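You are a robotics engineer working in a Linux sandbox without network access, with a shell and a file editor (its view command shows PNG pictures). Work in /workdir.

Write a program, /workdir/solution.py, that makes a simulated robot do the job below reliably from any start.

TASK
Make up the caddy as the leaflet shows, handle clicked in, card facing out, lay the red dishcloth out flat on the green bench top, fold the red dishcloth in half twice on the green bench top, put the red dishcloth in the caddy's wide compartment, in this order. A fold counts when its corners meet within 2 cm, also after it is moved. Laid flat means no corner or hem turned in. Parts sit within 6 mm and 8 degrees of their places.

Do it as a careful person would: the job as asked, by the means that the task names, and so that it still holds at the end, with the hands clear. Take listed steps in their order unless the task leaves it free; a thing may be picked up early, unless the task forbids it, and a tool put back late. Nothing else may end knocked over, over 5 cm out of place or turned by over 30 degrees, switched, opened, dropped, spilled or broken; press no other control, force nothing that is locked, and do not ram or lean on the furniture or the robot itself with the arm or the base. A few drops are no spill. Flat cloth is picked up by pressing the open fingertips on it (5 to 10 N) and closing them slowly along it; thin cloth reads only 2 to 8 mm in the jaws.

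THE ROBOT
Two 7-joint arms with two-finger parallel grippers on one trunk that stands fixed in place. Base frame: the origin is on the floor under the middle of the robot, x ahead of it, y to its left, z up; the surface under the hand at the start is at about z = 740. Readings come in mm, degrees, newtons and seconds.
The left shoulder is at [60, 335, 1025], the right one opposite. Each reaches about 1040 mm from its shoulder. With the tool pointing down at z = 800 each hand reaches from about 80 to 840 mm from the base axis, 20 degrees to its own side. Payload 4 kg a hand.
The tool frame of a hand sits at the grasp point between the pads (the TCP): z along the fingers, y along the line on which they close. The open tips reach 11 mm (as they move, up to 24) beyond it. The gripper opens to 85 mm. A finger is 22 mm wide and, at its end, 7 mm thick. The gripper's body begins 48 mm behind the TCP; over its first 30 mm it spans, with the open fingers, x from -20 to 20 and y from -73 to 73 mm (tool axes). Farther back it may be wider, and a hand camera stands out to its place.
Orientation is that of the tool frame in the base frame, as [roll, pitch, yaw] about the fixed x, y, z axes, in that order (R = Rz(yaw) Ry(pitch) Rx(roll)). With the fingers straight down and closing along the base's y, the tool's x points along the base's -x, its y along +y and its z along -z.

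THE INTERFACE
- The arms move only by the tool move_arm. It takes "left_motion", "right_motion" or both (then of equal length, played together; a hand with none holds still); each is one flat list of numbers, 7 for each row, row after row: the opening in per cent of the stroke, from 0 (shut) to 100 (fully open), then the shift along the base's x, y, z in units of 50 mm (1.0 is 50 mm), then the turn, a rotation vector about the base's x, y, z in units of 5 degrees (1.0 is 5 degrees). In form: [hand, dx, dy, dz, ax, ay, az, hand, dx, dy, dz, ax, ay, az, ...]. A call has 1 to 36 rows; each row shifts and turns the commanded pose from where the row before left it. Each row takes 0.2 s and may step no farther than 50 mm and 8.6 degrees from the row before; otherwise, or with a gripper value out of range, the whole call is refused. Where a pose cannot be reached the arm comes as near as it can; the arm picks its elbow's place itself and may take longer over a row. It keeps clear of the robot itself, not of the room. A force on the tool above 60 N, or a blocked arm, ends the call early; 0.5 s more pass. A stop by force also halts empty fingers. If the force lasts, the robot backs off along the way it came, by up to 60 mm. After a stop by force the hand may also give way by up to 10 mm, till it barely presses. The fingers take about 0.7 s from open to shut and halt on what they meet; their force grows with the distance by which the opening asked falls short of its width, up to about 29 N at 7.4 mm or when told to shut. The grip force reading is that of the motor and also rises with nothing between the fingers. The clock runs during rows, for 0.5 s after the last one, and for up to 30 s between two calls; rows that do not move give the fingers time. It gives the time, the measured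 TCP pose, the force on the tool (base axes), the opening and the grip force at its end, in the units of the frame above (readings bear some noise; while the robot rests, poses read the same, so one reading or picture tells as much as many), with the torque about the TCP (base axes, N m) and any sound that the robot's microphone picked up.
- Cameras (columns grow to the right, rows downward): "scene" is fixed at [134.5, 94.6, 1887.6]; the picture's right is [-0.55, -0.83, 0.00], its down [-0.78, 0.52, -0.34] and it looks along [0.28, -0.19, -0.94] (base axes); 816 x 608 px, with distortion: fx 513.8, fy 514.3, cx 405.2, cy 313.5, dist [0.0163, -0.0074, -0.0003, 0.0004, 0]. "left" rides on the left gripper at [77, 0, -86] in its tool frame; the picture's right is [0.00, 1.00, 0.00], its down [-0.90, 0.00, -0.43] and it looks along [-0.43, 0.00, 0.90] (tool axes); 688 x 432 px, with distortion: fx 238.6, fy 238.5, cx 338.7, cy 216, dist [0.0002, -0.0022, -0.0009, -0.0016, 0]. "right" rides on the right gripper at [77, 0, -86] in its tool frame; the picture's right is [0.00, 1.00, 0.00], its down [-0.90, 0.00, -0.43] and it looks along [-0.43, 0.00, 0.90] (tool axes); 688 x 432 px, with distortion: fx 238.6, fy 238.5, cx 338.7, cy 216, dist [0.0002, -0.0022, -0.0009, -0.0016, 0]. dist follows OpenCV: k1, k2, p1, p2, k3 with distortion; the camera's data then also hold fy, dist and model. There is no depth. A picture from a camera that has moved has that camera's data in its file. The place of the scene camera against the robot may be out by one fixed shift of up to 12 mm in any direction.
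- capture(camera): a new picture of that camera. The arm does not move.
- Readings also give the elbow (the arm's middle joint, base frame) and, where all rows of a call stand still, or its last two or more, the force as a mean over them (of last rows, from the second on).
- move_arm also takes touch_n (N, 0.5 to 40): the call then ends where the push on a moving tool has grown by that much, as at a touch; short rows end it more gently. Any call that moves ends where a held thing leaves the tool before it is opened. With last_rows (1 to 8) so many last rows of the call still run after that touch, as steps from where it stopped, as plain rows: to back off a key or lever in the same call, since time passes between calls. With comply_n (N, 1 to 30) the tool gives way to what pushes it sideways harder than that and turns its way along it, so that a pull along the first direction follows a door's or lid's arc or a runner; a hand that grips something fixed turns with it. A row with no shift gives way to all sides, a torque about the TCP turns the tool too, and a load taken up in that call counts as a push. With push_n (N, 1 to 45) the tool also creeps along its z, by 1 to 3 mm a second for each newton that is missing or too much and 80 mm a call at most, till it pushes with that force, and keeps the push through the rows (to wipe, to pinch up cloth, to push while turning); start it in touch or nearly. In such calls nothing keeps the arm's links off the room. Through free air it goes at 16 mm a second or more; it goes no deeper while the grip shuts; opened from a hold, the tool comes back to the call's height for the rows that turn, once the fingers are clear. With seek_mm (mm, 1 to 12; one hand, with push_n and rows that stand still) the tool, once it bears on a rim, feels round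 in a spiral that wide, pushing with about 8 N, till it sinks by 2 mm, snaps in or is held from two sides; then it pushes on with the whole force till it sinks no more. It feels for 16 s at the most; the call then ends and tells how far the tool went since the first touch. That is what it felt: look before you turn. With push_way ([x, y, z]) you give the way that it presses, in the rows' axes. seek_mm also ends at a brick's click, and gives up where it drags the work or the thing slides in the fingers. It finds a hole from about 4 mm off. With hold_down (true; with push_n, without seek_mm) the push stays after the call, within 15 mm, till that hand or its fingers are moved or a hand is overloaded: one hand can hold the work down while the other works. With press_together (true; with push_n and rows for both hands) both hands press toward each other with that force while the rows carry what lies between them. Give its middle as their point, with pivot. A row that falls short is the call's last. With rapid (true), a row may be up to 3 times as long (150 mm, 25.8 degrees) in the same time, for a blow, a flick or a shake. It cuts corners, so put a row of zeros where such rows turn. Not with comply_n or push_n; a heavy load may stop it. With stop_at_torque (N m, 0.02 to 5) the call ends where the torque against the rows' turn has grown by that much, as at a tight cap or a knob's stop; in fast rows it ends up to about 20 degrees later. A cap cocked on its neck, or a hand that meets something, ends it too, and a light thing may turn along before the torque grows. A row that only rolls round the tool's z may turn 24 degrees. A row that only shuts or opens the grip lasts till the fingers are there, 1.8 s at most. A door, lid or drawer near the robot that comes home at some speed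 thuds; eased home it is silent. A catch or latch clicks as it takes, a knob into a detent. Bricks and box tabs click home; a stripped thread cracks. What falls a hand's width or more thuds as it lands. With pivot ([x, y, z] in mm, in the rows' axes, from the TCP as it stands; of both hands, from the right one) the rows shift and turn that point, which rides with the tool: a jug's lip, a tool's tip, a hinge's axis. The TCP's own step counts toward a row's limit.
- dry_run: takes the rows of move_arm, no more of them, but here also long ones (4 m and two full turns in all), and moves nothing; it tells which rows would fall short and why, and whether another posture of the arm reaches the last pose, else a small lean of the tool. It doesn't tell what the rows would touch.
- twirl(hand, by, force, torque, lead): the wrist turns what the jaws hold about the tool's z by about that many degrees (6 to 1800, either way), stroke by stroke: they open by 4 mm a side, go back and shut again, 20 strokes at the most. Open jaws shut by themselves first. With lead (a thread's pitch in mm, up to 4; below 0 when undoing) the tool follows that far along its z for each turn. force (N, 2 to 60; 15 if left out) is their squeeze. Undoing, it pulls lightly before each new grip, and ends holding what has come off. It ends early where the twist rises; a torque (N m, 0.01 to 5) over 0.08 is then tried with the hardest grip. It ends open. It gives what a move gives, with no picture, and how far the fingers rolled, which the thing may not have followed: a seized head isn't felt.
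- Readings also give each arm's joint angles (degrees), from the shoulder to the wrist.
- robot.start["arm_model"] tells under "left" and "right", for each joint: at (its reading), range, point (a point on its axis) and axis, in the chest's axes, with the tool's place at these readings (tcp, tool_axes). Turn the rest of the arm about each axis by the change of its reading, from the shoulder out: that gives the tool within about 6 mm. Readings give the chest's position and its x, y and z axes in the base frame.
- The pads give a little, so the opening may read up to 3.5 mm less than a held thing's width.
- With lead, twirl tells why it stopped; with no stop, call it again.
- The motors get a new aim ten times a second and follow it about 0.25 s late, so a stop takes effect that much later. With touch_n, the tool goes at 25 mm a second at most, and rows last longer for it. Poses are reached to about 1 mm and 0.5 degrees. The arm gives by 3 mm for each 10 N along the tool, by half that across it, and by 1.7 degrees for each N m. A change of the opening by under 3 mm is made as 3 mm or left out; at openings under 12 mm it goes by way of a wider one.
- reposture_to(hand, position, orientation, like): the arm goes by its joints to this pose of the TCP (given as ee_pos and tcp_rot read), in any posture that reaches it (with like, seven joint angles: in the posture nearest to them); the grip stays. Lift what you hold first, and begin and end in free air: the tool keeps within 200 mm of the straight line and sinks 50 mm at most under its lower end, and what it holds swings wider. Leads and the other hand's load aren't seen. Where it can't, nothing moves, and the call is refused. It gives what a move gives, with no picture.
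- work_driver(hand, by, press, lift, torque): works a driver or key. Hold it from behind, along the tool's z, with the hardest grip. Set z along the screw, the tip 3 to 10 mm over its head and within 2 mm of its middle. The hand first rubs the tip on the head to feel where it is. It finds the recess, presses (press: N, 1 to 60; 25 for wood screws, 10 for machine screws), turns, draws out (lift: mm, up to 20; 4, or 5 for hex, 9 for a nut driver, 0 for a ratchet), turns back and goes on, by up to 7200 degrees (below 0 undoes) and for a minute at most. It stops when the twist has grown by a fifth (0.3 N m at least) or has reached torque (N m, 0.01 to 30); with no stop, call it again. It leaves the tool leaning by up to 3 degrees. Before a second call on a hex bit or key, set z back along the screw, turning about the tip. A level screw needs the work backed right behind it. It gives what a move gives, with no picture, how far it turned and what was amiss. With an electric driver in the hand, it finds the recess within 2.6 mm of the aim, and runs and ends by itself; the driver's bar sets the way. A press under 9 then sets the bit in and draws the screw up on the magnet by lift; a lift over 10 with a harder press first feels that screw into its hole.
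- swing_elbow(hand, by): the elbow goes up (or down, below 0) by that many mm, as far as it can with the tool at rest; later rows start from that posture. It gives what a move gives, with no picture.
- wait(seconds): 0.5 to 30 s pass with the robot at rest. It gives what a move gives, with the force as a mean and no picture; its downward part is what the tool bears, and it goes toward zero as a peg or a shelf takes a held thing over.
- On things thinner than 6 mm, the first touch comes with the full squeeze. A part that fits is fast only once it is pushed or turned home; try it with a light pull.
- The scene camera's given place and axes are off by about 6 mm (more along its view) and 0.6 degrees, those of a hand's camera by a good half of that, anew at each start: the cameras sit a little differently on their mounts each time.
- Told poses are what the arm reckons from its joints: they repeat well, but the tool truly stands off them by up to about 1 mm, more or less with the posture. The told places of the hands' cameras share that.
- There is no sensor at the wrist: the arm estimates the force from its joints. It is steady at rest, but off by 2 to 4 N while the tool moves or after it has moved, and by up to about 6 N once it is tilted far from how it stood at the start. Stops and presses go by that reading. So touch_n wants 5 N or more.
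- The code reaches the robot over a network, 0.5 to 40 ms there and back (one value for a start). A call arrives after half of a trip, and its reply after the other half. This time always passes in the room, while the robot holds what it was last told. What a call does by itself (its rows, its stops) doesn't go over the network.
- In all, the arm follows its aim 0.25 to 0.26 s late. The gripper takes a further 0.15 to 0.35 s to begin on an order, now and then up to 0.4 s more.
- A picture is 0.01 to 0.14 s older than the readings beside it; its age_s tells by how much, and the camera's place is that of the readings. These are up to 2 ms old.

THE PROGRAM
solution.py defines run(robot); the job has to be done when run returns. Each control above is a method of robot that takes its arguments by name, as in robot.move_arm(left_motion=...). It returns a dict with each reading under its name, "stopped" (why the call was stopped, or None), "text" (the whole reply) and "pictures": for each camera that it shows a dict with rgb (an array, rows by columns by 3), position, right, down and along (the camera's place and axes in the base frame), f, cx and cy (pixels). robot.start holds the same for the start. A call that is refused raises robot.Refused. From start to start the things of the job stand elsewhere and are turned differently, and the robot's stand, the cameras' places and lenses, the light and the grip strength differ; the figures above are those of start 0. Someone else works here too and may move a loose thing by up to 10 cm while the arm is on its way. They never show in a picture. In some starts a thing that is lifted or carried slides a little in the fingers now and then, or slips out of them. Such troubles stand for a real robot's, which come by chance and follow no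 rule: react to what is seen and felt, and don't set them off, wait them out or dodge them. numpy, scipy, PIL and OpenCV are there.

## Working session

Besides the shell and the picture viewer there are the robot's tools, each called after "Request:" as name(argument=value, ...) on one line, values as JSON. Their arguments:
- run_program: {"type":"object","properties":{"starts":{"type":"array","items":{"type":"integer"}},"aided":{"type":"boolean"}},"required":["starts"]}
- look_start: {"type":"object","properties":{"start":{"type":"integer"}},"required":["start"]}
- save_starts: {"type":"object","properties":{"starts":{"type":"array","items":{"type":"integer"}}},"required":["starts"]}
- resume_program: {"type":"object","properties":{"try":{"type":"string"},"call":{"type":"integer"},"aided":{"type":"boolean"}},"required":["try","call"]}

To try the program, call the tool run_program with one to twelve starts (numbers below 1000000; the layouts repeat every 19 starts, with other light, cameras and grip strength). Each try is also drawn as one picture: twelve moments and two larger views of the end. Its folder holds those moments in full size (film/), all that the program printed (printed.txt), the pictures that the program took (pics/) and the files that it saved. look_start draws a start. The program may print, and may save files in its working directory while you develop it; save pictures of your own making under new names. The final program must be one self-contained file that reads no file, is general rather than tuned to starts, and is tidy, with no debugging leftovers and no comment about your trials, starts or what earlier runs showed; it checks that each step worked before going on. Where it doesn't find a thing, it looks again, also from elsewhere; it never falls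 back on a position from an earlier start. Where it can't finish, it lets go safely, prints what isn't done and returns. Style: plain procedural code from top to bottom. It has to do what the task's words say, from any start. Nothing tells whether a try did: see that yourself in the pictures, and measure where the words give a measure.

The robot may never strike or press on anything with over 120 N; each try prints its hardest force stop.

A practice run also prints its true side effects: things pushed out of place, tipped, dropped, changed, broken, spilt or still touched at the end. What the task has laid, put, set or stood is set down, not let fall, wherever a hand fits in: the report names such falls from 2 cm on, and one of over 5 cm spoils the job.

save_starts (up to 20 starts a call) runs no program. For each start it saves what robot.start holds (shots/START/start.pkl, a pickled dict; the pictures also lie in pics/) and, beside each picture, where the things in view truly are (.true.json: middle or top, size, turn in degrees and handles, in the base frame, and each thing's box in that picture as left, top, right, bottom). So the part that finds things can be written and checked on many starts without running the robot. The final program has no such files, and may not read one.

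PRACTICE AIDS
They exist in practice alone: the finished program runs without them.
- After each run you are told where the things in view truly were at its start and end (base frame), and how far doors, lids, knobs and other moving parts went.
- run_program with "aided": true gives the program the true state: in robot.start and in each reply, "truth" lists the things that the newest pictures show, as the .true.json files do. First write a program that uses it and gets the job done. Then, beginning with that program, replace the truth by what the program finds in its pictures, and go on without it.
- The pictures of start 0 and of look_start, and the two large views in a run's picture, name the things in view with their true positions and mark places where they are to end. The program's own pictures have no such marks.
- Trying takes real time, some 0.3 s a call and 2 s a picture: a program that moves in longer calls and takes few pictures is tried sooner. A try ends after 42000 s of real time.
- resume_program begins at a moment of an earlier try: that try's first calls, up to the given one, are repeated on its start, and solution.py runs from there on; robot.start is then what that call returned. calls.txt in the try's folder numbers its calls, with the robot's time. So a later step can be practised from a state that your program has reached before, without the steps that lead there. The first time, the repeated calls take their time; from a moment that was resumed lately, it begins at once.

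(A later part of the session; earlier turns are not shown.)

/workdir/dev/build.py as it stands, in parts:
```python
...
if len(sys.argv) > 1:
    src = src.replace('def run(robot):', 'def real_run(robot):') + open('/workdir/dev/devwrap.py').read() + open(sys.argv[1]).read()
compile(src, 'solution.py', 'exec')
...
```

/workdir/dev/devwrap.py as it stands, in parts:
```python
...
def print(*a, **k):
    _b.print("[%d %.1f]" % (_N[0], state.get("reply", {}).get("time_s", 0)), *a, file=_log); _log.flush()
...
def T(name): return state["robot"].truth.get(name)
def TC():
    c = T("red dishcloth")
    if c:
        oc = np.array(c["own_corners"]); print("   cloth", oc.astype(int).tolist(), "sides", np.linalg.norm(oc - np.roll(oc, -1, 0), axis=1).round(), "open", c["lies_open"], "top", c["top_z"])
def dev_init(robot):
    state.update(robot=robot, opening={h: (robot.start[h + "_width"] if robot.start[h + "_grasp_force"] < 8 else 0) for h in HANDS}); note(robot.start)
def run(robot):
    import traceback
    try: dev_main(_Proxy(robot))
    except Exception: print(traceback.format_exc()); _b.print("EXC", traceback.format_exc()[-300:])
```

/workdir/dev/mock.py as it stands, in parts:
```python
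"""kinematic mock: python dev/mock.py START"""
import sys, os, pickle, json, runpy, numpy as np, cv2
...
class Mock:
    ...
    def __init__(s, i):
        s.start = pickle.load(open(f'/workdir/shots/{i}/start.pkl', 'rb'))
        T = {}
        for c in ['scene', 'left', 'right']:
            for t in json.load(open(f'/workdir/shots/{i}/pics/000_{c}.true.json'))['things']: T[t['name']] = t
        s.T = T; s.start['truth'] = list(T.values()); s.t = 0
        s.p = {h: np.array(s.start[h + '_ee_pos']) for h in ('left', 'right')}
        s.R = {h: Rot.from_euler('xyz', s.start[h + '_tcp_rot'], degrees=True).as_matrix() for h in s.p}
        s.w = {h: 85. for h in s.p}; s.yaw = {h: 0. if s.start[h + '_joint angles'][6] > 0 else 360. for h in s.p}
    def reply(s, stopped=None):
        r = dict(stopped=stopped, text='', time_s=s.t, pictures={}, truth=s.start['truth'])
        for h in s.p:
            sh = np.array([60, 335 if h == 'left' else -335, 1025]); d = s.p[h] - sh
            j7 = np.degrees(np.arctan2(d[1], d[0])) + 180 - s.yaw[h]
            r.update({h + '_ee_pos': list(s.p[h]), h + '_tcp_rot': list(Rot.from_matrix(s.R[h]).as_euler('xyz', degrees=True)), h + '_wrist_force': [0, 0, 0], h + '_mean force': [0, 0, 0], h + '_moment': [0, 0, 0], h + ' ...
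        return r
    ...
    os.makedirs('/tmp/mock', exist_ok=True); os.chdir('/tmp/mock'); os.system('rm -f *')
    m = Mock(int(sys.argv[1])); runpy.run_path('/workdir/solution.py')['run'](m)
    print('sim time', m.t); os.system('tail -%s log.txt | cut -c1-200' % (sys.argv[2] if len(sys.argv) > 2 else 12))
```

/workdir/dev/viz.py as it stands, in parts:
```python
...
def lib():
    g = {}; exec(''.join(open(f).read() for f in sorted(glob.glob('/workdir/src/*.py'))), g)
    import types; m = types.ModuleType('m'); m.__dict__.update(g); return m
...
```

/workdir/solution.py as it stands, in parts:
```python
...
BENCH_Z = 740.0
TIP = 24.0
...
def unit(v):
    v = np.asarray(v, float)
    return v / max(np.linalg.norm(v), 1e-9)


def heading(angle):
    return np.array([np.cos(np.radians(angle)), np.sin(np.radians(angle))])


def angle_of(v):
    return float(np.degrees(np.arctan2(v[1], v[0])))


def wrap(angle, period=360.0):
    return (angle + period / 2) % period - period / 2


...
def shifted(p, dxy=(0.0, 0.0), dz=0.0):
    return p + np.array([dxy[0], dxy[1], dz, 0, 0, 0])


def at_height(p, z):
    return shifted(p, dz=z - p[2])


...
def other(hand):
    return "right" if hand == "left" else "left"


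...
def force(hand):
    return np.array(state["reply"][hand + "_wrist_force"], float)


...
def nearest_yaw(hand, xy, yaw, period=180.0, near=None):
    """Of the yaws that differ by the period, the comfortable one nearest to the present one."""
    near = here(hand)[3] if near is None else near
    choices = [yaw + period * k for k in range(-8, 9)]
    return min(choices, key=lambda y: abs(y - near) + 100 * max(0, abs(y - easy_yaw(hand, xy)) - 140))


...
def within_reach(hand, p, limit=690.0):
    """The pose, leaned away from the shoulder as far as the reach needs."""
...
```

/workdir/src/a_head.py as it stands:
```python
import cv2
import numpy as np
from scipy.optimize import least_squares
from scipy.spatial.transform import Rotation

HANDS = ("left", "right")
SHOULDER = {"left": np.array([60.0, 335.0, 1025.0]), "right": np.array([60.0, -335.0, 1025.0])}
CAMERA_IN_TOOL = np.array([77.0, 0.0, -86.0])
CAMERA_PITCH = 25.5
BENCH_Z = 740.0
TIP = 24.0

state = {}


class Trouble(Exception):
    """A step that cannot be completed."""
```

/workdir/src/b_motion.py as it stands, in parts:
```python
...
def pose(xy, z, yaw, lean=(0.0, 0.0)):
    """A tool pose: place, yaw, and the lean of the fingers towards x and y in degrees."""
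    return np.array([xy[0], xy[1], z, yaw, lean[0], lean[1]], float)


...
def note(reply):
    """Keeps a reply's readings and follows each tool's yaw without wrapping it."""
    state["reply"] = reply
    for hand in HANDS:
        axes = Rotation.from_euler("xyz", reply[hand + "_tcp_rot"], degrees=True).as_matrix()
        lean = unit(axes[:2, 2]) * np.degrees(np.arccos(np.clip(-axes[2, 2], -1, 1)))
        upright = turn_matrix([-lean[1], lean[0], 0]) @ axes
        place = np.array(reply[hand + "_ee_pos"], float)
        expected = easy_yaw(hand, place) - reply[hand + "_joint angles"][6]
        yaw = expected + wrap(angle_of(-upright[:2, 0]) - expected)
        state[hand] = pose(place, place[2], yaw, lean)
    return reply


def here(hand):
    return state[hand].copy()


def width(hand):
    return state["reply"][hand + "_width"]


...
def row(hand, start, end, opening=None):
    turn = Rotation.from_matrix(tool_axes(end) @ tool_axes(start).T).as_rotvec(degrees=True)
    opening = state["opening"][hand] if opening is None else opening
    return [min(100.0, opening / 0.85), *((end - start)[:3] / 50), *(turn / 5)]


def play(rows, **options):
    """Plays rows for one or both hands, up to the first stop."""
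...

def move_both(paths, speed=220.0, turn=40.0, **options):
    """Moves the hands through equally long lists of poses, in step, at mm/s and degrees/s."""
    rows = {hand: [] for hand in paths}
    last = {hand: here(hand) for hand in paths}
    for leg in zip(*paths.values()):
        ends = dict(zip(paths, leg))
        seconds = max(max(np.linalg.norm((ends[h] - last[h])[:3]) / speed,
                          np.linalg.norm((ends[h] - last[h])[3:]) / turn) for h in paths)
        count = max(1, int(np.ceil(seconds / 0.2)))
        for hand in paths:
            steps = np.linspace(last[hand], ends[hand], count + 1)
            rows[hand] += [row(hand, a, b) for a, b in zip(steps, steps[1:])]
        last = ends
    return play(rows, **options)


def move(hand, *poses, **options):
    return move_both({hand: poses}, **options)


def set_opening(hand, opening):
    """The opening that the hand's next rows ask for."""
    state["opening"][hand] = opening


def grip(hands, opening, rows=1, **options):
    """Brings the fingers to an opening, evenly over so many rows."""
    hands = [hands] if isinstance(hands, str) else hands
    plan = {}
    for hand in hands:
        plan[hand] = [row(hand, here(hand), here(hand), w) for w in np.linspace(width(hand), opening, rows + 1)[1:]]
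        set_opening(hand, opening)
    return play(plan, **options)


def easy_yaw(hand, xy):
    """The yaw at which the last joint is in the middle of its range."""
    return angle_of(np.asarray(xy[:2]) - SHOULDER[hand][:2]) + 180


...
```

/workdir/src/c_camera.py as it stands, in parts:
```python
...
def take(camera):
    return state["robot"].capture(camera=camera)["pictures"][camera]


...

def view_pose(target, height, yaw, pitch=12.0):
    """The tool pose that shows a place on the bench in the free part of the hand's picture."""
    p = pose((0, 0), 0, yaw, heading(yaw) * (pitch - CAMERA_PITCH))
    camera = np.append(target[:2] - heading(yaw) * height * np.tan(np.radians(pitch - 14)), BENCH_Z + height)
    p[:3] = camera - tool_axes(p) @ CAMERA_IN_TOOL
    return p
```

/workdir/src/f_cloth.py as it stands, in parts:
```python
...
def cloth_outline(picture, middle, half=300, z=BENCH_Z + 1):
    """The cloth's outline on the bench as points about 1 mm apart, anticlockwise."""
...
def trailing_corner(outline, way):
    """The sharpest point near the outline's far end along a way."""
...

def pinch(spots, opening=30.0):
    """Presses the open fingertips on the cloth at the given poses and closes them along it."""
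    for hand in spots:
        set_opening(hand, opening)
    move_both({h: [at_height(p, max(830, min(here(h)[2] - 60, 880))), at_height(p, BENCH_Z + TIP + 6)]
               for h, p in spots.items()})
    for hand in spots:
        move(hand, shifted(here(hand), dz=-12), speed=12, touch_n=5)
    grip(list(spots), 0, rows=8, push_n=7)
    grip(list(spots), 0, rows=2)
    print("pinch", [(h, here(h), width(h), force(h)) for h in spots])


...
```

```bash
cd /workdir
python - <<'E'
import re
s=open('src/b_motion.py').read()
s=s.replace('''expected = easy_yaw(hand, place) - reply[hand + "_joint angles"][6]''','''expected = easy_yaw(hand, place) - SIDE_OF[hand] * reply[hand + "_joint angles"][6]''')
a=s.index('def move_both'); b=s.index('def move(hand')
s=s[:a]+'''def move_both(paths, speed=220.0, turn=40.0, **options):
    """Moves the hands through equally long lists of poses, in step, at mm/s and degrees/s."""
    steps = {hand: [here(hand)] for hand in paths}
    for leg in zip(*paths.values()):
        ways = [end - steps[hand][-1] for hand, end in zip(paths, leg)]
        seconds = max(max(np.linalg.norm(w[:3]) / speed, np.linalg.norm(w[3:]) / turn) for w in ways)
        for hand, end in zip(paths, leg):
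            steps[hand] += list(np.linspace(steps[hand][-1], end, max(1, int(np.ceil(seconds / 0.2))) + 1)[1:])
    while True:
        reply = play({h: [row(h, a, b) for a, b in zip(s, s[1:])] for h, s in steps.items()}, **options)
        check_holds()
        if "left the tool" not in (reply["stopped"] or ""):
            break
        done = int(np.argmin(sum(np.linalg.norm(np.array(s[1:]) - here(h), axis=1) for h, s in steps.items())))
        steps = {h: [here(h)] + s[min(done + 2, len(s) - 1):] for h, s in steps.items()}
    if not options:
        for hand in paths:
            if np.linalg.norm((here(hand) - steps[hand][-1])[:3]) > 12:
                raise Trouble(f"the {hand} arm did not get where it was sent")
    return reply


def check_holds():
    """Raises Slipped if a hand that should hold something has shut on nothing."""
    for hand, least in list(state["holds"].items()):
        if width(hand) < least:
            del state["holds"][hand]
            raise Slipped(f"the {hand} hand lost its hold")


'''+s[b:]
a=s.index('def grip('); b=s.index('def easy_yaw')
s=s[:a]+'''def grip(hands, opening, step=85.0, **options):
    """Brings the fingers to an opening, by at least the step in each row."""
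    hands = [hands] if isinstance(hands, str) else hands
    count = max(1, int(min(abs(state["opening"][h] - opening) for h in hands) / step))
    plan = {}
    for hand in hands:
        openings = np.linspace(state["opening"][hand], opening, count + 1)[1:]
        plan[hand] = [row(hand, here(hand), here(hand), w) for w in openings]
        set_opening(hand, opening)
        state["holds"].pop(hand, None)
    return play(plan, **options)


'''+s[b:]
s+='''

def rest_pose(hand):
    place = SHOULDER[hand][:2] + [320, 0]
    return pose(place, 1060, easy_yaw(hand, place))


def ready_arms():
    """Brings both arms to an easy posture, with the elbows up and the last joints centred."""
    move_both({hand: [rest_pose(hand)] for hand in HANDS})
    for hand in HANDS:
        joints = state["reply"][hand + "_joint angles"]
        if abs(joints[0]) > 60 or abs(joints[2]) > 60:
            note(state["robot"].reposture_to(hand=hand, position=state["reply"][hand + "_ee_pos"],
                                             orientation=state["reply"][hand + "_tcp_rot"], like=EASY_JOINTS))
'''
open('src/b_motion.py','w').write(s)
s=open('src/a_head.py').read()
s=s.replace('CAMERA_IN_TOOL','SIDE_OF = {"left": 1, "right": -1}\nEASY_JOINTS = [0, 0, 0, 105, 0, 75, 0]\nCAMERA_IN_TOOL',1)
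s+='''

class Slipped(Trouble):
    """A held thing has left the fingers."""
'''
open('src/a_head.py','w').write(s)
s=open('dev/devwrap.py').read()
s=s.replace('state.update(robot=robot, opening','state.update(robot=robot, holds={}, opening')
open('dev/devwrap.py','w').write(s)
s=open('dev/mock.py').read()
s=s.replace("s.yaw = {h: 0. if s.start[h + '_joint angles'][6] > 0 else 360. for h in s.p}","s.yaw = {h: 0. if s.start[h + '_joint angles'][6] * (1 if h == 'left' else -1) > 0 else 360. for h in s.p}")
s=s.replace("[0] * 6 + [j7]","[0] * 6 + [j7 * (1 if h == 'left' else -1)]")
open('dev/mock.py','w').write(s)
E
grep -h STOP runs/008*/log.txt | cut -c1-200 | head -8; cat dev/e3.py | head -30
```

```text
[21 41.5] STOP stopped in row 14 (left hand): the force on the tool passed its limit at 60 N (the readings are from after the
[26 50.6] STOP stopped in row 2 (left hand): the held thing left the tool; the commanded pose is now the measured one
[36 96.4] STOP stopped in row 7 (left hand): the held thing left the tool; the commanded pose is now the measured one
def run(robot):
    init(robot)
    T = things()
    C = T['teal caddy']; c = np.array(C['centre']); a = C['yaw']
    h = 'right'
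    g = c + rz(a) @ [-60, -11.5, 0]
    grip(h, 40); yawby(h, a - 90)
    move(h, [g[0], g[1], 850], tool(a - 90)); move(h, [g[0], g[1], 778], step=15, touch_n=15)
    r = grip(h, 0, 5); print(r['text'])
    r = move(h, [g[0], g[1], 830], step=10); print(r['text']); print(things()['teal caddy'])
    shot('scene', 's0'); print(things(S['r'])['teal caddy'])
    r = move(h, [420, -380, 830], tool(-90), step=20, turn=4)
    r = move(h, [420, -380, 770], step=10, touch_n=8); print(r['text'])
    grip(h, 40); move(h, [420, -380, 1000])
    h = 'left'
    p = cloth(robot.start)['centre']
    t0 = time.time()
    pinch(h, p, tool(0))
    move(h, [450, 50, 1150], tool(0), step=30)
    print(S['r'][h+'_width'], force(h), cloth())
    R = tool(90, 60)
    move('right', cam_to('right', [450, -250, 1000], R), R)
    shot('right', 'h0'); shot('scene', 's1'); shot('left', 'l0')
    print(cloth())
```

```bash
cd /workdir; python - <<'E'
s=open('src/f_cloth.py').read()
a=s.index('def pinch(')
s=s[:a]+'''def pinch(spots, opening=36.0, press=7.0):
    """Presses the open fingertips on the cloth at the given poses and closes them along it."""
    for hand in spots:
        set_opening(hand, opening)
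    move_both({h: [at_height(p, np.clip(here(h)[2], 830, 900)), at_height(p, BENCH_Z + TIP + 30)]
               for h, p in spots.items()})
    move_both({h: [at_height(p, BENCH_Z + TIP + 4)] for h, p in spots.items()}, speed=25, touch_n=10)
    play({h: [row(h, here(h), here(h))] * 3 for h in spots}, push_n=press)
    grip(list(spots), 0, step=4.5, push_n=press)
    print("pinch", [(h, here(h), width(h), force(h)) for h in spots])
    move_both({h: [shifted(here(h), dz=25)] for h in spots}, speed=60)
    print("lifted", [(h, width(h)) for h in spots])
    held = [hand for hand in spots if width(hand) > 0.3]
    state["holds"].update({hand: 0.2 for hand in held})
    return len(held) == len(spots)


def let_go(hands, opening=36.0):
    grip(hands, opening, step=9)
    move_both({h: [shifted(here(h), dz=70)] for h in hands}, speed=150)
'''
open('src/f_cloth.py','w').write(s)
s=open('src/c_camera.py').read()
a=s.index('def view_pose(')
s=s[:a]+'''def view_pose(hand, target, z, yaw):
    """The pose at a height from which the hand's camera has a place in the clear part of its picture."""
    return within_reach(hand, pose(np.asarray(target[:2]) + 25 * heading(yaw), z, yaw))
'''
open('src/c_camera.py','w').write(s)
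E
cat > dev/common.py <<'E'
def park_caddy():
    b = np.array(T("green bench top")["top"]); C = T("teal caddy"); a = C["yaw"]
    g = np.array(C["centre"][:2]) - 58.4 * heading(a) - 12 * heading(a + 90)
    h = "right"; to = b[:2] + [-220, -440 - 58]
    opts = [(y, y + wrap(90 - a)) for y in [a + 90 + 180 * k for k in range(-4, 5)]]
    y0, y1 = min(opts, key=lambda o: max(abs(o[0] - easy_yaw(h, g)), abs(o[1] - easy_yaw(h, to))))
    set_opening(h, 40)
    move(h, pose(g, 900, y0), pose(g, 780, y0)); grip(h, 0)
    move(h, pose(g, 800, y0), pose(to, 800, y1), pose(to, 781, y1), speed=150)
    grip(h, 40); move(h, pose(to, 950, y1), rest_pose(h))
def OC():
    take("scene"); c = T("red dishcloth"); return np.array(c["own_corners"])
E
cat > dev/e6.py <<'E'
exec(open("/workdir/dev/common.py").read()) if False else None
SIDE = 290.0
def corner_spot(hand, k, inset=20):
    s = k["tip"] + inset * k["inward"]
    yaw = nearest_yaw(hand, s, angle_of(k["inward"]), near=easy_yaw(hand, s))
    state["flip", hand] = wrap(yaw - angle_of(k["inward"]))
    return pose(s, 0, yaw)
def yaw_for(hand, xy, inward):
    return nearest_yaw(hand, xy, inward + state["flip", hand], 360)
def show(k): print("corner", k["tip"], "angle %.0f" % k["angle"], k["lengths"], "blunt %.1f" % k["blunt"], k["inward"])
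def trail(hand, zone):
    way = np.array([0, SIDE_OF[hand]], float); o = other(hand)
    start, end = zone - way * 170, zone + way * 220
    yaw = nearest_yaw(hand, start, angle_of(way))
    top = within_reach(hand, pose(start, BENCH_Z + TIP + SIDE * 1.414 + 5, yaw))
    set_opening(o, 85)
    move(o, rest_pose(o))
    move(hand, within_reach(hand, shifted(here(hand), dz=200)), top)
    take("scene"); TC()
    move(hand, within_reach(hand, pose(zone + way * 80, BENCH_Z + 230, yaw)), pose(end, BENCH_Z + 130, yaw), speed=180)
    tip_at = end - way * 330
    move(o, view_pose(o, tip_at, 960, nearest_yaw(o, tip_at, 180, 360)))
    p = take(o); TC()
    k = trailing_corner(cloth_outline(p, tip_at), -way); show(k)
    return k
def get(hand, k, tries=(20, 28, 36)):
    for inset in tries:
        if pinch({hand: corner_spot(hand, k, inset)}): return
    raise Trouble("no pinch")
def dev_main(robot):
    dev_init(robot); ready_arms(); print(robot.start["left_joint angles"], state["reply"]["left_joint angles"], state["reply"]["right_joint angles"])
    b = np.array(T("green bench top")["top"]); front = b[0] - 395
    park_caddy()
    zone = np.array([front + 180, np.clip(b[1] - 45, -80, 60)])
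    m = np.array(T("red dishcloth")["centre"][:2])
    move("left", view_pose("left", m, 980, 180))
    k = trailing_corner(cloth_outline(take("left"), m), unit([-1, -1])); show(k); TC()
    get("left", k)
    k = trail("left", zone)
    get("right", k)
    grip("left", 60); move("left", shifted(here("left"), dz=80))
    k = trail("right", zone)
    i = int(np.argmax(k["lengths"])); w = k["ways"][i]; n = k["ways"][1 - i]; n = unit(n - (n @ w) * w)
    d = np.clip(k["lengths"][i] - 15, 60, 110)
    s = k["tip"] + d * w + 14 * n
    if not pinch({"left": pose(s, 0, nearest_yaw("left", s, angle_of(n)))}): raise Trouble("P")
    span = 0.9 * np.hypot(SIDE - 28, SIDE - 14 - d)
    hl, hr = here("left"), here("right")
    P = lambda x, z: {h: within_reach(h, pose([x, zone[1] + SIDE_OF[h] * span / 2], z, y)) for h, y in (("left", hl[3]), ("right", hr[3]))}
    legs = [P(front + 20, 1040), P(front + 200, 870), P(front + 310, 810)]
    move_both({h: [shifted(here(h), dz=60), legs[0][h]] for h in HANDS}); take("scene"); TC()
    move_both({h: [legs[1][h], legs[2][h]] for h in HANDS}, speed=170)
    grip("left", 50); set_opening("left", 85)
    at = np.array([front + 110, zone[1] + 30])
    move("left", shifted(here("left"), dz=100), view_pose("left", at, 960, 180))
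    p = take("left"); TC()
    k = trailing_corner(cloth_outline(p, at), np.array([-1., 0])); show(k)
    get("left", k)
    span = SIDE - 35
    hl, hr = here("left"), here("right")
    hl[3] = yaw_for("left", zone, 225); hr[3] = yaw_for("right", zone, 135)
    legs = [P(front + 100, 1050), P(front - 10, 1050), P(front - 10, 950), P(front + 100, 850), P(front + 300, 790), P(front + 320, 768)]
    move_both({h: [shifted(here(h), dz=80), legs[0][h]] for h in HANDS}); take("scene"); TC()
    move_both({h: [l[h] for l in legs[1:]] for h in HANDS}, speed=170); take("scene"); TC()
    let_go(HANDS)
    set_opening("left", 85)
    move_both({"right": [rest_pose("right")], "left": [view_pose("left", zone, 1050, 180)]})
    take("left"); TC()
E
cat > dev/build.py <<'E'
import sys, glob
src = ''.join(open(f).read() for f in sorted(glob.glob('/workdir/src/*.py')))
if len(sys.argv) > 1:
    src = src.replace('def run(robot):', 'def real_run(robot):') + open('/workdir/dev/devwrap.py').read() + open('/workdir/dev/common.py').read() + ''.join(open(a).read() for a in sys.argv[1:])
compile(src, 'solution.py', 'exec')
open('/workdir/solution.py', 'w').write(src)
E
sed -i 1d dev/e6.py; python dev/build.py dev/e6.py; for s in 1 6 12 8; do python dev/mock.py $s 3; done
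```

```text
[50 90.6]    cloth [[432, 108, 742], [371, -2, 750], [437, -30, 765], [591, 84, 741]] sides [126.  73. 193. 161.] open 0.32 top 786.0
[52 95.1]    cloth [[432, 108, 742], [371, -2, 750], [437, -30, 765], [591, 84, 741]] sides [126.  73. 193. 161.] open 0.32 top 786.0
[56 101.4]    cloth [[432, 108, 742], [371, -2, 750], [437, -30, 765], [591, 84, 741]] sides [126.  73. 193. 161.] open 0.32 top 786.0
sim time 101.39999999999999
[50 95.2]    cloth [[385, 143, 741], [371, 28, 756], [403, -5, 752], [533, 85, 741]] sides [117.  46. 158. 159.] open 0.27 top 806.0
[52 99.7]    cloth [[385, 143, 741], [371, 28, 756], [403, -5, 752], [533, 85, 741]] sides [117.  46. 158. 159.] open 0.27 top 806.0
[56 104.4]    cloth [[385, 143, 741], [371, 28, 756], [403, -5, 752], [533, 85, 741]] sides [117.  46. 158. 159.] open 0.27 top 806.0
sim time 104.39999999999999
[50 85.4]    cloth [[497, 221, 741], [464, 87, 745], [496, 63, 766], [634, 224, 741]] sides [138.  45. 214. 137.] open 0.32 top 800.0
[52 89.9]    cloth [[497, 221, 741], [464, 87, 745], [496, 63, 766], [634, 224, 741]] sides [138.  45. 214. 137.] open 0.32 top 800.0
[56 96.2]    cloth [[497, 221, 741], [464, 87, 745], [496, 63, 766], [634, 224, 741]] sides [138.  45. 214. 137.] open 0.32 top 800.0
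sim time 96.19999999999999
[50 87.4]    cloth [[515, 171, 741], [501, 42, 747], [553, 1, 741], [657, 165, 741]] sides [130.  66. 194. 142.] open 0.31 top 801.0
[52 91.9]    cloth [[515, 171, 741], [501, 42, 747], [553, 1, 741], [657, 165, 741]] sides [130.  66. 194. 142.] open 0.31 top 801.0
[56 98.2]    cloth [[515, 171, 741], [501, 42, 747], [553, 1, 741], [657, 165, 741]] sides [130.  66. 194. 142.] open 0.31 top 801.0
sim time 98.19999999999999
```

Request:
run_program(starts=[1,3,6,8,12,14], aided=true)

```text
start 1: the program ran to its end; ended at 144 s after 61 calls; force stops 0; side effects: none; picture: runs/009_start1/film.png
truly, at the start (base frame, mm): teal caddy middle [415.0, -329.0, 760.0], turned -100.0 degrees; white caddy insert middle [430.0, 270.0, 771.0], turned 0.0 degrees; dish gel bottle middle [329.0, 342.0, 810.0], turned -90.0 degrees; scouring powder tub middle [330.0, 270.0, 796.0], turned -90.0 degrees; pot brush middle [330.0, 198.0, 790.0], turned -90.0 degrees; combo price card middle [262.0, 320.0, 773.0], turned -90.0 degrees; green scouring pad middle [262.0, 208.0, 771.0], turned -90.0 degrees; teal caddy handle middle [495.0, 271.0, 811.0], turned 0.0 degrees; red dishcloth middle [467.0, 36.0, 757.0], its own corners [[432.0, 108.0, 742.0], [371.0, -2.0, 750.0], [437.0, -30.0, 765.0], [591.0, 84.0, 741.0]], 32% lying open; green bench top top [620.0, -35.0, 740.0], turned 90.0 degrees; caddy's wide compartment top [395.0, -377.0, 744.0], turned -100.0 degrees; caddy leaflet middle [739.0, -46.0, 873.0], turned -105.0 degrees; caddy parts tray middle [380.0, 270.0, 755.0], turned -90.0 degrees
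truly, at the end (base frame, mm): teal caddy middle [390.0, -476.0, 760.0], turned 90.0 degrees; white caddy insert middle [430.0, 270.0, 771.0], turned 0.0 degrees; dish gel bottle middle [329.0, 342.0, 810.0], turned -90.0 degrees; scouring powder tub middle [330.0, 270.0, 796.0], turned -90.0 degrees; pot brush middle [330.0, 198.0, 790.0], turned -90.0 degrees; combo price card middle [262.0, 320.0, 773.0], turned -90.0 degrees; green scouring pad middle [262.0, 208.0, 771.0], turned -90.0 degrees; teal caddy handle middle [495.0, 271.0, 811.0], turned 0.0 degrees; red dishcloth middle [454.0, -80.0, 743.0], its own corners [[295.0, -212.0, 741.0], [343.0, 73.0, 752.0], [547.0, 53.0, 751.0], [550.0, -220.0, 751.0]], 83% lying open; green bench top top [620.0, -35.0, 740.0], turned 90.0 degrees; caddy's wide compartment top [402.0, -426.0, 744.0], turned 90.0 degrees; caddy leaflet middle [739.0, -46.0, 873.0], turned -105.0 degrees

start 3: the program ran to its end; ended at 133 s after 56 calls; force stops 0; side effects: none; picture: runs/009_start3/film.png
truly, at the start (base frame, mm): teal caddy middle [438.0, -163.0, 760.0], turned 178.0 degrees; white caddy insert middle [450.0, 404.0, 771.0], turned 3.0 degrees; dish gel bottle middle [347.0, 471.0, 810.0], turned -87.0 degrees; scouring powder tub middle [351.0, 399.0, 796.0], turned -87.0 degrees; pot brush middle [354.0, 327.0, 790.0], turned -87.0 degrees; combo price card middle [281.0, 446.0, 773.0], turned -87.0 degrees; green scouring pad middle [286.0, 334.0, 771.0], turned -87.0 degrees; teal caddy handle middle [515.0, 408.0, 811.0], turned 3.0 degrees; red dishcloth middle [417.0, 52.0, 758.0], its own corners [[378.0, 103.0, 741.0], [349.0, -29.0, 742.0], [440.0, -38.0, 787.0], [492.0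, 121.0, 741.0]], 34% lying open; green bench top top [620.0, 65.0, 740.0], turned 90.0 degrees; caddy's wide compartment top [388.0, -150.0, 744.0], turned 178.0 degrees; caddy parts tray middle [400.0, 402.0, 755.0], turned -87.0 degrees; caddy leaflet middle [773.0, 38.0, 873.0], turned -102.0 degrees
truly, at the end (base frame, mm): teal caddy middle [386.0, -376.0, 760.0], turned 90.0 degrees; white caddy insert middle [450.0, 404.0, 771.0], turned 3.0 degrees; dish gel bottle middle [347.0, 471.0, 810.0], turned -87.0 degrees; scouring powder tub middle [351.0, 399.0, 796.0], turned -87.0 degrees; pot brush middle [354.0, 327.0, 790.0], turned -87.0 degrees; combo price card middle [281.0, 446.0, 773.0], turned -87.0 degrees; green scouring pad middle [286.0, 334.0, 771.0], turned -87.0 degrees; teal caddy handle middle [515.0, 408.0, 811.0], turned 3.0 degrees; red dishcloth middle [486.0, 22.0, 749.0], its own corners [[432.0, -18.0, 741.0], [407.0, 155.0, 745.0], [553.0, 169.0, 745.0], [443.0, -72.0, 752.0]], 36% lying open; green bench top top [620.0, 65.0, 740.0], turned 90.0 degrees; caddy's wide compartment top [398.0, -326.0, 744.0], turned 90.0 degrees; caddy leaflet middle [773.0, 38.0, 873.0], turned -102.0 degrees

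start 6: the program ran to its end; ended at 149 s after 61 calls; force stops 0; side effects: none; picture: runs/009_start6/film.png
truly, at the start (base frame, mm): teal caddy middle [437.0, -378.0, 760.0], turned -128.0 degrees; white caddy insert middle [452.0, 388.0, 771.0], turned -4.0 degrees; dish gel bottle middle [357.0, 467.0, 810.0], turned -94.0 degrees; scouring powder tub middle [352.0, 395.0, 796.0], turned -94.0 degrees; pot brush middle [347.0, 323.0, 790.0], turned -94.0 degrees; combo price card middle [289.0, 450.0, 773.0], turned -94.0 degrees; green scouring pad middle [280.0, 338.0, 771.0], turned -94.0 degrees; teal caddy handle middle [517.0, 383.0, 811.0], turned -4.0 degrees; red dishcloth middle [434.0, 63.0, 759.0], its own corners [[385.0, 143.0, 741.0], [371.0, 28.0, 756.0], [403.0, -5.0, 752.0], [533.0, 85.0, 741.0]], 27% lying open; green bench top top [620.0, 65.0, 740.0], turned 90.0 degrees; caddy's wide compartment top [397.0, -410.0, 744.0], turned -128.0 degrees; caddy leaflet middle [694.0, 124.0, 873.0], turned -89.0 degrees; caddy parts tray middle [402.0, 391.0, 755.0], turned -94.0 degrees
truly, at the end (base frame, mm): teal caddy middle [388.0, -375.0, 760.0], turned 90.0 degrees; white caddy insert middle [452.0, 388.0, 771.0], turned -4.0 degrees; dish gel bottle middle [357.0, 467.0, 810.0], turned -94.0 degrees; scouring powder tub middle [352.0, 395.0, 796.0], turned -94.0 degrees; pot brush middle [347.0, 323.0, 790.0], turned -94.0 degrees; combo price card middle [289.0, 450.0, 773.0], turned -94.0 degrees; green scouring pad middle [280.0, 338.0, 771.0], turned -94.0 degrees; teal caddy handle middle [517.0, 383.0, 811.0], turned -4.0 degrees; red dishcloth middle [441.0, 36.0, 743.0], its own corners [[561.0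, -123.0, 758.0], [288.0, -94.0, 747.0], [320.0, 200.0, 749.0], [522.0, 153.0, 743.0]], 86% lying open; caddy's wide compartment top [399.0, -325.0, 744.0], turned 90.0 degrees; caddy leaflet middle [694.0, 124.0, 873.0], turned -89.0 degrees

start 8: the program ran to its end; ended at 121 s after 56 calls; force stops 0; side effects: none; picture: runs/009_start8/film.png
truly, at the start (base frame, mm): teal caddy middle [556.0, -203.0, 760.0], turned -19.0 degrees; white caddy insert middle [537.0, 458.0, 771.0], turned 3.0 degrees; dish gel bottle middle [434.0, 524.0, 810.0], turned -87.0 degrees; scouring powder tub middle [437.0, 452.0, 796.0], turned -87.0 degrees; pot brush middle [441.0, 381.0, 790.0], turned -87.0 degrees; combo price card middle [368.0, 499.0, 773.0], turned -87.0 degrees; green scouring pad middle [373.0, 387.0, 771.0], turned -87.0 degrees; teal caddy handle middle [602.0, 461.0, 811.0], turned 3.0 degrees; red dishcloth middle [555.0, 116.0, 757.0], its own corners [[515.0, 171.0, 741.0], [501.0, 42.0, 747.0], [553.0, 1.0, 741.0], [657.0, 165.0, 741.0]], 31% lying open; green bench top top [720.0, 115.0, 740.0], turned 90.0 degrees; caddy's wide compartment top [600.0, -230.0, 744.0], turned -19.0 degrees; caddy parts tray middle [487.0, 455.0, 755.0], turned -87.0 degrees
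truly, at the end (base frame, mm): teal caddy middle [488.0, -325.0, 760.0], turned 90.0 degrees; white caddy insert middle [537.0, 458.0, 771.0], turned 3.0 degrees; dish gel bottle middle [434.0, 524.0, 810.0], turned -87.0 degrees; scouring powder tub middle [437.0, 452.0, 796.0], turned -87.0 degrees; pot brush middle [441.0, 381.0, 790.0], turned -87.0 degrees; combo price card middle [368.0, 499.0, 773.0], turned -87.0 degrees; green scouring pad middle [373.0, 387.0, 771.0], turned -87.0 degrees; teal caddy handle middle [602.0, 461.0, 811.0], turned 3.0 degrees; red dishcloth middle [549.0, 46.0, 744.0], its own corners [[481.0, -133.0, 741.0], [384.0, 143.0, 741.0], [637.0, 221.0, 756.0], [541.0, -51.0, 742.0]], 72% lying open; green bench top top [720.0, 115.0, 740.0], turned 90.0 degrees; caddy's wide compartment top [500.0, -275.0, 744.0], turned 90.0 degrees

start 12: the program ran to its end; ended at 43 s after 16 calls; force stops 0; side effects: dishcloth is still touched; picture: runs/009_start12/film.png
truly, at the start (base frame, mm): teal caddy middle [444.0, -85.0, 760.0], turned 73.0 degrees; white caddy insert middle [439.0, 502.0, 771.0], turned 6.0 degrees; dish gel bottle middle [332.0, 563.0, 810.0], turned -84.0 degrees; scouring powder tub middle [340.0, 492.0, 796.0], turned -84.0 degrees; pot brush middle [347.0, 420.0, 790.0], turned -84.0 degrees; combo price card middle [268.0, 535.0, 773.0], turned -84.0 degrees; green scouring pad middle [278.0, 423.0, 771.0], turned -84.0 degrees; teal caddy handle middle [504.0, 509.0, 811.0], turned 6.0 degrees; red dishcloth middle [528.0, 168.0, 758.0], its own corners [[497.0, 221.0, 741.0], [464.0, 87.0, 745.0], [496.0, 63.0, 766.0], [634.0, 224.0, 741.0]], 32% lying open; green bench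 top top [620.0, 165.0, 740.0], turned 90.0 degrees; caddy's wide compartment top [470.0, -40.0, 744.0], turned 73.0 degrees; caddy leaflet middle [784.0, 92.0, 873.0], turned -94.0 degrees; caddy parts tray middle [389.0, 497.0, 755.0], turned -84.0 degrees
truly, at the end (base frame, mm): teal caddy middle [387.0, -276.0, 760.0], turned 90.0 degrees; white caddy insert middle [439.0, 502.0, 771.0], turned 6.0 degrees; dish gel bottle middle [332.0, 563.0, 810.0], turned -84.0 degrees; scouring powder tub middle [340.0, 492.0, 796.0], turned -84.0 degrees; pot brush middle [347.0, 420.0, 790.0], turned -84.0 degrees; combo price card middle [268.0, 535.0, 773.0], turned -84.0 degrees; green scouring pad middle [278.0, 423.0, 771.0], turned -84.0 degrees; teal caddy handle middle [504.0, 509.0, 811.0], turned 6.0 degrees; red dishcloth middle [508.0, 97.0, 826.0], its own corners [[516.0, 166.0, 741.0], [471.0, 33.0, 741.0], [483.0, 32.0, 996.0], [506.0, 18.0, 745.0]], 20% lying open; green bench top top [620.0, 165.0, 740.0], turned 90.0 degrees; caddy's wide compartment top [399.0, -226.0, 744.0], turned 90.0 degrees; caddy leaflet middle [784.0, 92.0, 873.0], turned -94.0 degrees
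EXC ^^^^^^^^^^^^^^^^^^^^^^^^^^^^^^^^^^^^^
  File "solution.py", line 147, in move
    return move_both({hand: poses}, **options)
  File "solution.py", line 134, in move_both
    raise Trouble(f"the {hand} arm did not get where it was sent")
<run_path>.Trouble: the left arm did not get where it was sent

start 14: the program ran to its end; ended at 52 s after 25 calls; force stops 0; side effects: none; picture: runs/009_start14/film.png
truly, at the start (base frame, mm): teal caddy middle [471.0, -188.0, 760.0], turned 79.0 degrees; white caddy insert middle [448.0, 383.0, 771.0], turned 1.0 degrees; dish gel bottle middle [346.0, 453.0, 810.0], turned -89.0 degrees; scouring powder tub middle [348.0, 381.0, 796.0], turned -89.0 degrees; pot brush middle [349.0, 309.0, 790.0], turned -89.0 degrees; combo price card middle [279.0, 429.0, 773.0], turned -89.0 degrees; green scouring pad middle [281.0, 317.0, 771.0], turned -89.0 degrees; teal caddy handle middle [513.0, 385.0, 811.0], turned 1.0 degrees; red dishcloth middle [473.0, 61.0, 757.0], its own corners [[427.0, 140.0, 741.0], [391.0, -12.0, 743.0], [466.0, -30.0, 784.0], [556.0, 111.0, 741.0]], 32% lying open; green bench top top [620.0, 65.0, 740.0], turned 90.0 degrees; caddy's wide compartment top [492.0, -141.0, 744.0], turned 79.0 degrees; caddy parts tray middle [398.0, 382.0, 755.0], turned -89.0 degrees; caddy leaflet middle [789.0, 90.0, 873.0], turned -75.0 degrees
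truly, at the end (base frame, mm): teal caddy middle [387.0, -374.0, 760.0], turned 90.0 degrees; white caddy insert middle [448.0, 383.0, 771.0], turned 1.0 degrees; dish gel bottle middle [346.0, 453.0, 810.0], turned -89.0 degrees; scouring powder tub middle [348.0, 381.0, 796.0], turned -89.0 degrees; pot brush middle [349.0, 309.0, 790.0], turned -89.0 degrees; combo price card middle [279.0, 429.0, 773.0], turned -89.0 degrees; green scouring pad middle [281.0, 317.0, 771.0], turned -89.0 degrees; teal caddy handle middle [513.0, 385.0, 811.0], turned 1.0 degrees; red dishcloth middle [405.0, -103.0, 754.0], its own corners [[357.0, -141.0, 741.0], [305.0, -131.0, 741.0], [328.0, -156.0, 741.0], [489.0, -35.0, 741.0]], 27% lying open; green bench top top [620.0, 65.0, 740.0], turned 90.0 degrees; caddy's wide compartment top [399.0, -324.0, 744.0], turned 90.0 degrees
EXC n.py", line 147, in move
    return move_both({hand: poses}, **options)
  File "solution.py", line 126, in move_both
    check_holds()
    ~~~~~~~~~~~^^
  File "solution.py", line 143, in check_holds
    raise Slipped(f"the {hand} hand lost its hold")
<run_path>.Slipped: the left hand lost its hold
```

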